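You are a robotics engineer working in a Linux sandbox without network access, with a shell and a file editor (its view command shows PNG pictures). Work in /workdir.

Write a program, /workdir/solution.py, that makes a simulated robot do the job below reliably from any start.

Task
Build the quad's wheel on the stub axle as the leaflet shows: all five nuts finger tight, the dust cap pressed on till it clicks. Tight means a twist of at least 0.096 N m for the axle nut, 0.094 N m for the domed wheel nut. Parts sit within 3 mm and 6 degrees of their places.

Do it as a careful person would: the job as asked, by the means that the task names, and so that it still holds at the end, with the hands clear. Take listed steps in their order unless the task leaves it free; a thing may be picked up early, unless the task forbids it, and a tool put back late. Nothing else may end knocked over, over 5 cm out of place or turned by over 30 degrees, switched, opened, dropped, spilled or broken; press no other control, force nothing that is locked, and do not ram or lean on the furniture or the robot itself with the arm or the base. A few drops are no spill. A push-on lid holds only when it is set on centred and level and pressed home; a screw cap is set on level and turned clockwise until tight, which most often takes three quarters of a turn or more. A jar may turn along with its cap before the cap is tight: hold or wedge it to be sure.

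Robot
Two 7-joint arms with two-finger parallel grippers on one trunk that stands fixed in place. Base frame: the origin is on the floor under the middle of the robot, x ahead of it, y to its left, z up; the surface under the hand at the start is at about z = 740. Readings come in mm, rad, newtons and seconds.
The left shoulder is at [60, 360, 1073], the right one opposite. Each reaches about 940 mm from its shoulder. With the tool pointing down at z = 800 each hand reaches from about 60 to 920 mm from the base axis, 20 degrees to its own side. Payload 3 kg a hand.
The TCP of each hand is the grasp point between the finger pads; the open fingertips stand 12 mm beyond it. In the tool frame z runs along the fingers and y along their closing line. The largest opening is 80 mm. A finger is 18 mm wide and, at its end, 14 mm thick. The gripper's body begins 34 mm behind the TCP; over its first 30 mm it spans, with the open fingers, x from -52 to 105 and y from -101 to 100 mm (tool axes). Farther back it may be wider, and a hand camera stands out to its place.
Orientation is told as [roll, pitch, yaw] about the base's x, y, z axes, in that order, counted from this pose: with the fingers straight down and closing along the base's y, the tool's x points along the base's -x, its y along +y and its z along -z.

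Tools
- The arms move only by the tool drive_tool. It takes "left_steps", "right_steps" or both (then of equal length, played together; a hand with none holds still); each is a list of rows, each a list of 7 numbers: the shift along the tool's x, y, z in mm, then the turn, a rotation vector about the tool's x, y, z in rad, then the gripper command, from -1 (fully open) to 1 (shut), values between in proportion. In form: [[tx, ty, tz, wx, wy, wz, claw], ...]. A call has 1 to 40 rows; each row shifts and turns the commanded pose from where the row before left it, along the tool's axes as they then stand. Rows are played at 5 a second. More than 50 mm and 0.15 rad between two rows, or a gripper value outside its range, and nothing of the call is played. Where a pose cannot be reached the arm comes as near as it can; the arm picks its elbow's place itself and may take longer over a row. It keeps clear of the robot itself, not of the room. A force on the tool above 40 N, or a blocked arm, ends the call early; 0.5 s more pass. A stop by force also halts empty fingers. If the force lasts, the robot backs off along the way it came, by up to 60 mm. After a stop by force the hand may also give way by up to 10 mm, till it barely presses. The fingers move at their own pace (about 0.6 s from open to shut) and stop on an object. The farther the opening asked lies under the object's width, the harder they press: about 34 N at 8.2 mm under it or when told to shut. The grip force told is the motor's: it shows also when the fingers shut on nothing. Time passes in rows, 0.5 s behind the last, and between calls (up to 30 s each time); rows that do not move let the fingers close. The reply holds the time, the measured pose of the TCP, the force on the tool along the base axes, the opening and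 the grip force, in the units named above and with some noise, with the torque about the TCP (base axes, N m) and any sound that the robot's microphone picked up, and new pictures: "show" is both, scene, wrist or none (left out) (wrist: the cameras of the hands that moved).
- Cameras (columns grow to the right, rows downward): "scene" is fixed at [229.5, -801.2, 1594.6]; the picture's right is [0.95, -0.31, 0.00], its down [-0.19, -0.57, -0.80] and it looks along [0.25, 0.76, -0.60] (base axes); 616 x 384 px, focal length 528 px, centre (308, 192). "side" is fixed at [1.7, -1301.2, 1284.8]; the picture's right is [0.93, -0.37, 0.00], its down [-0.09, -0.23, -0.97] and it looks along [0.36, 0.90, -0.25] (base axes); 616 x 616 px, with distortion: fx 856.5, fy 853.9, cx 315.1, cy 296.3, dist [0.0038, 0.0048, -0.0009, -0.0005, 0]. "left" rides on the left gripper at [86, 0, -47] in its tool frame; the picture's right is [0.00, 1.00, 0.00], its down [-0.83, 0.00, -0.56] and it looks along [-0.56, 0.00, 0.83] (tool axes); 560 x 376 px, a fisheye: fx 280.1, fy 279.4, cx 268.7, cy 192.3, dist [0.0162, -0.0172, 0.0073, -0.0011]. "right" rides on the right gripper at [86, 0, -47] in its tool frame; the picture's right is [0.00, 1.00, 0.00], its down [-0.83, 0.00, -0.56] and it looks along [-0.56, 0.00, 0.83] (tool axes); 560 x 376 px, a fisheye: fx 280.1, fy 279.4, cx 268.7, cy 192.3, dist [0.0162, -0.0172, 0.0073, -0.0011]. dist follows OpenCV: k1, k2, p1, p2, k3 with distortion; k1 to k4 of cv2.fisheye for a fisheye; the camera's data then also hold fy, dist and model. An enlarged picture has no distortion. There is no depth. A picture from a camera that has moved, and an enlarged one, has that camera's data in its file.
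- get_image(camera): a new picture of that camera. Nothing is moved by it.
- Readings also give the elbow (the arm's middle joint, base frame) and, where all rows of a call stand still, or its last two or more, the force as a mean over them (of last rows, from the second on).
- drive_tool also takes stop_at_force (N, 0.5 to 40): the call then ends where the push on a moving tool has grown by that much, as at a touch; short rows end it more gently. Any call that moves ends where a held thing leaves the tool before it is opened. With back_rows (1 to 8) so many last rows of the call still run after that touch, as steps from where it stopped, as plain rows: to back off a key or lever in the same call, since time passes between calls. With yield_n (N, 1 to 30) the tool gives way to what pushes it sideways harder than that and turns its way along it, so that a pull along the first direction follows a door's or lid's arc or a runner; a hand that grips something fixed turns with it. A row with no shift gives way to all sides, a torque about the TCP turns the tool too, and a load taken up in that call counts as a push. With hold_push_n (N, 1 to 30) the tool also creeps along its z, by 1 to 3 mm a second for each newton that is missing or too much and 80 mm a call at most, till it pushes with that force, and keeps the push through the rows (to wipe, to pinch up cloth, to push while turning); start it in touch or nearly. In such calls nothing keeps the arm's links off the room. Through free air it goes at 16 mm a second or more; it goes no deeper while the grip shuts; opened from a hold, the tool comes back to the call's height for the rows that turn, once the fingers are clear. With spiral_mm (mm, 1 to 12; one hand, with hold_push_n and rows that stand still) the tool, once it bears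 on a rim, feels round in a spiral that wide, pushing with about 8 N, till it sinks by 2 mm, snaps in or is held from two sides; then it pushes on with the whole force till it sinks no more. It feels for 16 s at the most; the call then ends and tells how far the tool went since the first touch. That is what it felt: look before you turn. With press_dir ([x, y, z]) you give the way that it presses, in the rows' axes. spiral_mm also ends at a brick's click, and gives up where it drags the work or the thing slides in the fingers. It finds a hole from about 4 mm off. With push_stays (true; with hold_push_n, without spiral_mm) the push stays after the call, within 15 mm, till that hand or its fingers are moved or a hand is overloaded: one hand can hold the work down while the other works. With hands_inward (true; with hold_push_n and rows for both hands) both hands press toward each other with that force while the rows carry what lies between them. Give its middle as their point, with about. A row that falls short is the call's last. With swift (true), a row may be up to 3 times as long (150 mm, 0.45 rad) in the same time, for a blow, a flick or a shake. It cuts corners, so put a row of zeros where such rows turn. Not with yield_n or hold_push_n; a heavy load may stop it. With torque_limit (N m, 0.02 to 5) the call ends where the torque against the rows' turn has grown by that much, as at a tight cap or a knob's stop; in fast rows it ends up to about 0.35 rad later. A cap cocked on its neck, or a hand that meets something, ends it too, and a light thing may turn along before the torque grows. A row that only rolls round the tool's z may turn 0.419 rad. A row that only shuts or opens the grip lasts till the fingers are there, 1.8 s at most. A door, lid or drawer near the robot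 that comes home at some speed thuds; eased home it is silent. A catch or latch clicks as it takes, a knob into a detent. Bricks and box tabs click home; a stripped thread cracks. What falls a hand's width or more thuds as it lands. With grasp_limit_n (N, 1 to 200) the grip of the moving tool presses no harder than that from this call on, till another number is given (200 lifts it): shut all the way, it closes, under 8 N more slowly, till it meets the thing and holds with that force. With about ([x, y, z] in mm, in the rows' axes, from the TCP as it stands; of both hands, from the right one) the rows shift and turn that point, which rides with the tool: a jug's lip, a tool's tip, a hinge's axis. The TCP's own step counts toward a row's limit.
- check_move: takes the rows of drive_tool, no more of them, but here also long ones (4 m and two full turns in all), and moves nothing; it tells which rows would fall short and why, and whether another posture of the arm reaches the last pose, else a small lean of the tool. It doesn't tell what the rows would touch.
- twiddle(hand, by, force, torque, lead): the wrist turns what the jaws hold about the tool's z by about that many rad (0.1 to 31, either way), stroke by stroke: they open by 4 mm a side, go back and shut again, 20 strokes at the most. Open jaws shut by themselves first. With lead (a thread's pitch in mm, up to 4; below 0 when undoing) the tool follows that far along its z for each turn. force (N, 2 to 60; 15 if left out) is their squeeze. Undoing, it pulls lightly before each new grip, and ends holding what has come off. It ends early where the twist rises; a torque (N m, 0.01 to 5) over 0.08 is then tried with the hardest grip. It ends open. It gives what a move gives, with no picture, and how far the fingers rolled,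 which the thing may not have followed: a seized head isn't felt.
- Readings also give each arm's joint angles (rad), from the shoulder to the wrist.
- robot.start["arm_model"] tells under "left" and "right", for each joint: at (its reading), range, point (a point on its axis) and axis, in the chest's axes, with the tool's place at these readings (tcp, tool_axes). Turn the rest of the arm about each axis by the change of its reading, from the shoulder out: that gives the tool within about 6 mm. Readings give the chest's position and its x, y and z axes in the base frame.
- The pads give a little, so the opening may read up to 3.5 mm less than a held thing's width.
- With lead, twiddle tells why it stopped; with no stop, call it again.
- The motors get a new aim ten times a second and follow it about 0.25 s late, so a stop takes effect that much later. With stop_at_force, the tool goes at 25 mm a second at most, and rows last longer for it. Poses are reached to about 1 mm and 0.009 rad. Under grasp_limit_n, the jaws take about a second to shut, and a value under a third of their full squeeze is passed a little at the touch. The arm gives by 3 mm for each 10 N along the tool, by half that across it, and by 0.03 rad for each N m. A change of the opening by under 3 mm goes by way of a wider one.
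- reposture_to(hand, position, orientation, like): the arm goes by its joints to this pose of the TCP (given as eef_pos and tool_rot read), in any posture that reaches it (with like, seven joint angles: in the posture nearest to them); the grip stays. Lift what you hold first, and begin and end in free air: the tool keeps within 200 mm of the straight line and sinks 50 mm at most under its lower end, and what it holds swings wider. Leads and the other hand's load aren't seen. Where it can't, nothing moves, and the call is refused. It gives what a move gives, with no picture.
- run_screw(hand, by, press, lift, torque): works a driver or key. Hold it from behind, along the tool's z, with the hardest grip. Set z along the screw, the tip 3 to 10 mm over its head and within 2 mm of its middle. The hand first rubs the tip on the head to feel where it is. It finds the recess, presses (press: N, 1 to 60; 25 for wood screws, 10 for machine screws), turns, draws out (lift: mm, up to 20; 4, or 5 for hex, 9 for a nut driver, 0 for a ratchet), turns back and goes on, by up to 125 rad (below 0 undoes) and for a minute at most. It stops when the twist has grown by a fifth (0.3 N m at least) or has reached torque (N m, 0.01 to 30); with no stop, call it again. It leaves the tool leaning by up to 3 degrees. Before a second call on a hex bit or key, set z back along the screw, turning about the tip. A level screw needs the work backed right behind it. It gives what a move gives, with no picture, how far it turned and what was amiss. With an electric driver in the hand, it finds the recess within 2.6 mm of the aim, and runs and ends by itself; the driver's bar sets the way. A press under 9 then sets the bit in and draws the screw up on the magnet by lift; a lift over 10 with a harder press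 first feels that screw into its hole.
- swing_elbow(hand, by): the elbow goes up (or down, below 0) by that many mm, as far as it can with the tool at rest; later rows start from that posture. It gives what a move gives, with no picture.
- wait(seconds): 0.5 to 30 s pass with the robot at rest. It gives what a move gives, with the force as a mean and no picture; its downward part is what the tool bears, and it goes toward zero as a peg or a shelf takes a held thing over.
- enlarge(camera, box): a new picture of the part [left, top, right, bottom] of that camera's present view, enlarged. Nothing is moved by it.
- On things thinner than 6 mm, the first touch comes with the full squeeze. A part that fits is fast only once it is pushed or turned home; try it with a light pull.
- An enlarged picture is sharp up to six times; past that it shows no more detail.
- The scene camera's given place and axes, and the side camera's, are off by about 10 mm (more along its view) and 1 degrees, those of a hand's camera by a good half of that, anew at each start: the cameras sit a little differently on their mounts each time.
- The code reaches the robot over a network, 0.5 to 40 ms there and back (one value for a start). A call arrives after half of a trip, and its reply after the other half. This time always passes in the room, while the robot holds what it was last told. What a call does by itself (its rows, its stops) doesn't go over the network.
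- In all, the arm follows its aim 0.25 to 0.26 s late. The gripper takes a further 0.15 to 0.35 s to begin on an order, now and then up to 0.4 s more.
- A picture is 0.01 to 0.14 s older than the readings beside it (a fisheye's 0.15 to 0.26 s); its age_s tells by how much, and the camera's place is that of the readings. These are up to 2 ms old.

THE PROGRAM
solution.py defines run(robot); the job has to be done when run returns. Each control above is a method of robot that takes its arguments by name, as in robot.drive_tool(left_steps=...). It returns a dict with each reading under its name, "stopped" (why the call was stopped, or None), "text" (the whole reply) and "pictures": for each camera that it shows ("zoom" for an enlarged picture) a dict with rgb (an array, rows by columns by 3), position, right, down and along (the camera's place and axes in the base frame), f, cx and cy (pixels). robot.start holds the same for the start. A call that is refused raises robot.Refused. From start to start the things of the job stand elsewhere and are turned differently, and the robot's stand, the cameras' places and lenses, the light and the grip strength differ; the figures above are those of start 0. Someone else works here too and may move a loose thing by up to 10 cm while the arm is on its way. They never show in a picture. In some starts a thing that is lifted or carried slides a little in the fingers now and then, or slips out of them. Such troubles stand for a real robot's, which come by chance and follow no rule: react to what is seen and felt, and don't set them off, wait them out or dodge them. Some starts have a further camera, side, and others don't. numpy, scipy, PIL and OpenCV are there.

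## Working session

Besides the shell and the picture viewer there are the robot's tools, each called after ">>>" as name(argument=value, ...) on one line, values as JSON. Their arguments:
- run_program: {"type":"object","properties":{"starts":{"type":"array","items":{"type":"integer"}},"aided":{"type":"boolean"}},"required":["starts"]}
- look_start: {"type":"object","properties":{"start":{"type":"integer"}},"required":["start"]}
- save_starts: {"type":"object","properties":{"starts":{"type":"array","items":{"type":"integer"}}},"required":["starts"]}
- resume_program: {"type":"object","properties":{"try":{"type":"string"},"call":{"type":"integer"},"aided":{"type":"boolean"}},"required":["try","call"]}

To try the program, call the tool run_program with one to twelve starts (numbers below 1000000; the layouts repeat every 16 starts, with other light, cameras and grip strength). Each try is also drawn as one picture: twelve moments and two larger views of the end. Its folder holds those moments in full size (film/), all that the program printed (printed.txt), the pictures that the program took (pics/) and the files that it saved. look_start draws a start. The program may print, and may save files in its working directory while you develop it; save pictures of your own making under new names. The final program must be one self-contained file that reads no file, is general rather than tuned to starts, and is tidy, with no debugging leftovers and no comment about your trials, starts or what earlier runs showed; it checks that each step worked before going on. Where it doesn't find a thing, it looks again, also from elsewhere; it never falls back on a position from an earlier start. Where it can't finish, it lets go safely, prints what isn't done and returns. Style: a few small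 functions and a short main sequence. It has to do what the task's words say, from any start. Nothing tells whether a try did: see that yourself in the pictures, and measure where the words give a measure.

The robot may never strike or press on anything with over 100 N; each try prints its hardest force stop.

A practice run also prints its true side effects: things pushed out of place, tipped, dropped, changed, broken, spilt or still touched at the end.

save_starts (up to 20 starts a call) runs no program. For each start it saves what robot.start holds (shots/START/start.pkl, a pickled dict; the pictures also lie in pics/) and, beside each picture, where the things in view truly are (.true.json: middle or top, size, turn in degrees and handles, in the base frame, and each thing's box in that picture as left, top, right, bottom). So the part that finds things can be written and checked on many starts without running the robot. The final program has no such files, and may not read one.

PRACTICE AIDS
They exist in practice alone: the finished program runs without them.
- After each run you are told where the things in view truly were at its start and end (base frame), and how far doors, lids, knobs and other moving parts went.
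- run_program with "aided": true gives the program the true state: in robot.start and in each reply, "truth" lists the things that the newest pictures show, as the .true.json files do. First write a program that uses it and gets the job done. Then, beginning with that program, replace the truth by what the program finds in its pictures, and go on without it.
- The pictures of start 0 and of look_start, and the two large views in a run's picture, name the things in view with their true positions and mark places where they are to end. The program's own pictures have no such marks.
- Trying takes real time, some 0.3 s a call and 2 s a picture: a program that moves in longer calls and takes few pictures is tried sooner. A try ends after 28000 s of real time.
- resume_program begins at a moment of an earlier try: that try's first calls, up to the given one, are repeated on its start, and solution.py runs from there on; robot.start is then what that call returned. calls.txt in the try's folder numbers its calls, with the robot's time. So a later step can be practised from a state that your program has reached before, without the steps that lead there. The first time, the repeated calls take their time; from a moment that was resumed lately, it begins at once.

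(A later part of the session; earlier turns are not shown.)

>>> resume_program(try="037_start107", call=484, aided=true)

```text
start 107: the program ran to its end; ended at 1167 s after 428 calls; force stops 12, the hardest at 45 N; side effects: whl rim0 is still touched; picture: runs/040_start107/film.png
truly, at the start (base frame, mm): brass collar middle [842.0, 232.0, 744.0], turned -56.0 degrees; distance tube middle [831.0, 176.0, 750.0], turned 110.0 degrees; wheel bearing middle [572.0, -5.0, 745.0], turned 128.0 degrees; wheel bearing middle [584.0, 247.0, 745.0], turned 151.0 degrees; wheel hub middle [684.0, -63.0, 766.0], turned 130.0 degrees; red rim half middle [831.0, 50.0, 751.0], turned -100.0 degrees; red rim half middle [637.0, 126.0, 751.0], turned -177.0 degrees; knobbly tyre middle [739.0, 500.0, 769.0], turned -93.0 degrees; axle nut middle [528.0, 295.0, 745.0], turned -120.0 degrees; domed wheel nut middle [539.0, -105.0, 754.0], turned -65.0 degrees; domed wheel nut middle [731.0, 358.0, 754.0], turned -132.0 degrees; domed wheel nut middle [578.0, -119.0, 754.0], turned 33.0 degrees; domed wheel nut middle [791.0, -114.0, 754.0], turned -122.0 degrees; black dust cap middle [527.0, 136.0, 753.0], turned -22.0 degrees; brass brush holder middle [561.0, -162.0, 747.0], turned -10.0 degrees; brass brush holder middle [621.0, -162.0, 747.0], turned 5.0 degrees
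truly, at the end (base frame, mm): brass collar middle [738.0, 245.0, 764.0], turned -42.0 degrees; wheel bearing middle [738.0, 245.0, 803.0], turned 168.0 degrees; wheel hub middle [738.0, 245.0, 794.0], turned 163.0 degrees; red rim half middle [738.0, 245.0, 812.0], turned 29.0 degrees; red rim half middle [637.0, 126.0, 751.0], turned -177.0 degrees; knobbly tyre middle [739.0, 500.0, 769.0], turned -93.0 degrees; axle nut middle [738.0, 245.0, 813.0], turned -48.0 degrees; domed wheel nut middle [539.0, -105.0, 754.0], turned -65.0 degrees; domed wheel nut middle [606.0, 389.0, 754.0], turned -122.0 degrees; domed wheel nut middle [578.0, -119.0, 754.0], turned 33.0 degrees; domed wheel nut middle [791.0, -114.0, 754.0], turned -122.0 degrees; black dust cap middle [527.0, 136.0, 753.0], turned -22.0 degrees; wheel leaflet middle [1030.0, 246.0, 873.0], turned -91.0 degrees; motor bearing middle [558.0, -397.0, 745.0], turned -90.0 degrees; motor bearing middle [558.0, -332.0, 745.0], turned -90.0 degrees; brass brush holder middle [621.0, -162.0, 747.0], turned 5.0 degrees
first (0.0, [738.0, 245.0], 802.0, 135.0) (-6.0, [739.0, 246.0], 801.0, 135.0)
66 66 slow w 25.0 26.0 20.6 turn 0.0 (-1.0, [734.0, 248.0], 801.0, 139.0) (-1.0, [734.0, 247.0], 800.0, 139.0)
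0 86 fast w 25.5 26.3 11.9 turn 0.0 (7.0, [736.0, 249.0], 801.0, 146.0) (7.0, [736.0, 247.0], 800.0, 146.0)
45 24 fast w 25.3 26.0 13.2 turn 0.0 (30.0, [733.0, 248.0], 800.0, 166.0) (30.0, [733.0, 248.0], 800.0, 166.0)
8 16 fast w 26.7 27.0 11.9 turn 0.0 (24.0, [735.0, 247.0], 801.0, 160.0) (24.0, [737.0, 245.0], 800.0, 160.0)
15 15 fast w 14.3 14.4 9.3 turn 0.0 (26.0, [737.0, 245.0], 802.0, 161.0) (26.0, [738.0, 245.0], 801.0, 161.0)
23 21 fast w 14.7 14.8 9.3 turn 6.0 (27.0, [738.0, 246.0], 803.0, 161.0) (33.0, [739.0, 246.0], 801.0, 161.0)
30 28 fast w 14.1 14.5 9.6 turn 0.0 (28.0, [738.0, 245.0], 801.0, 162.0) (28.0, [738.0, 245.0], 801.0, 162.0)
38 39 fast w 14.5 14.6 10.7 turn -5.0 (26.0, [738.0, 245.0], 802.0, 161.0) (21.0, [737.0, 245.0], 801.0, 161.0)
52 50 fast w 14.6 14.7 9.2 turn 0.0 (27.0, [738.0, 245.0], 802.0, 162.0) (27.0, [738.0, 245.0], 801.0, 162.0)
60 61 fast w 14.3 14.6 12.4 turn -1.0 (26.0, [738.0, 245.0], 802.0, 162.0) (25.0, [738.0, 245.0], 801.0, 162.0)
68 69 fast w 14.6 14.7 12.4 turn 1.0 (25.0, [738.0, 245.0], 802.0, 162.0) (26.0, [738.0, 246.0], 801.0, 162.0)
75 75 fast w 14.7 14.8 9.5 turn 0.0 (27.0, [739.0, 245.0], 801.0, 162.0) (27.0, [739.0, 245.0], 801.0, 162.0)
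82 81 fast w 14.6 14.7 9.4 turn 5.0 (28.0, [739.0, 245.0], 802.0, 162.0) (33.0, [739.0, 245.0], 801.0, 162.0)
0 0 slow w 14.1 14.1 9.4 turn 0.0 (27.0, [738.0, 245.0], 801.0, 162.0) (27.0, [738.0, 245.0], 801.0, 162.0)
45 45 slow w 14.2 13.3 9.3 turn 1.0 (27.0, [738.0, 245.0], 802.0, 162.0) (28.0, [738.0, 245.0], 801.0, 162.0)
23 22 slow w 14.5 13.7 10.7 turn 6.0 (29.0, [738.0, 245.0], 802.0, 163.0) (35.0, [737.0, 244.0], 801.0, 163.0)
60 60 slow w 14.2 13.9 9.6 turn 0.0 (28.0, [739.0, 245.0], 801.0, 163.0) (28.0, [739.0, 245.0], 801.0, 163.0)
75 75 slow w 14.3 13.5 9.2 turn 1.0 (28.0, [738.0, 245.0], 802.0, 163.0) (29.0, [738.0, 245.0], 801.0, 163.0)
t 1166.7
```

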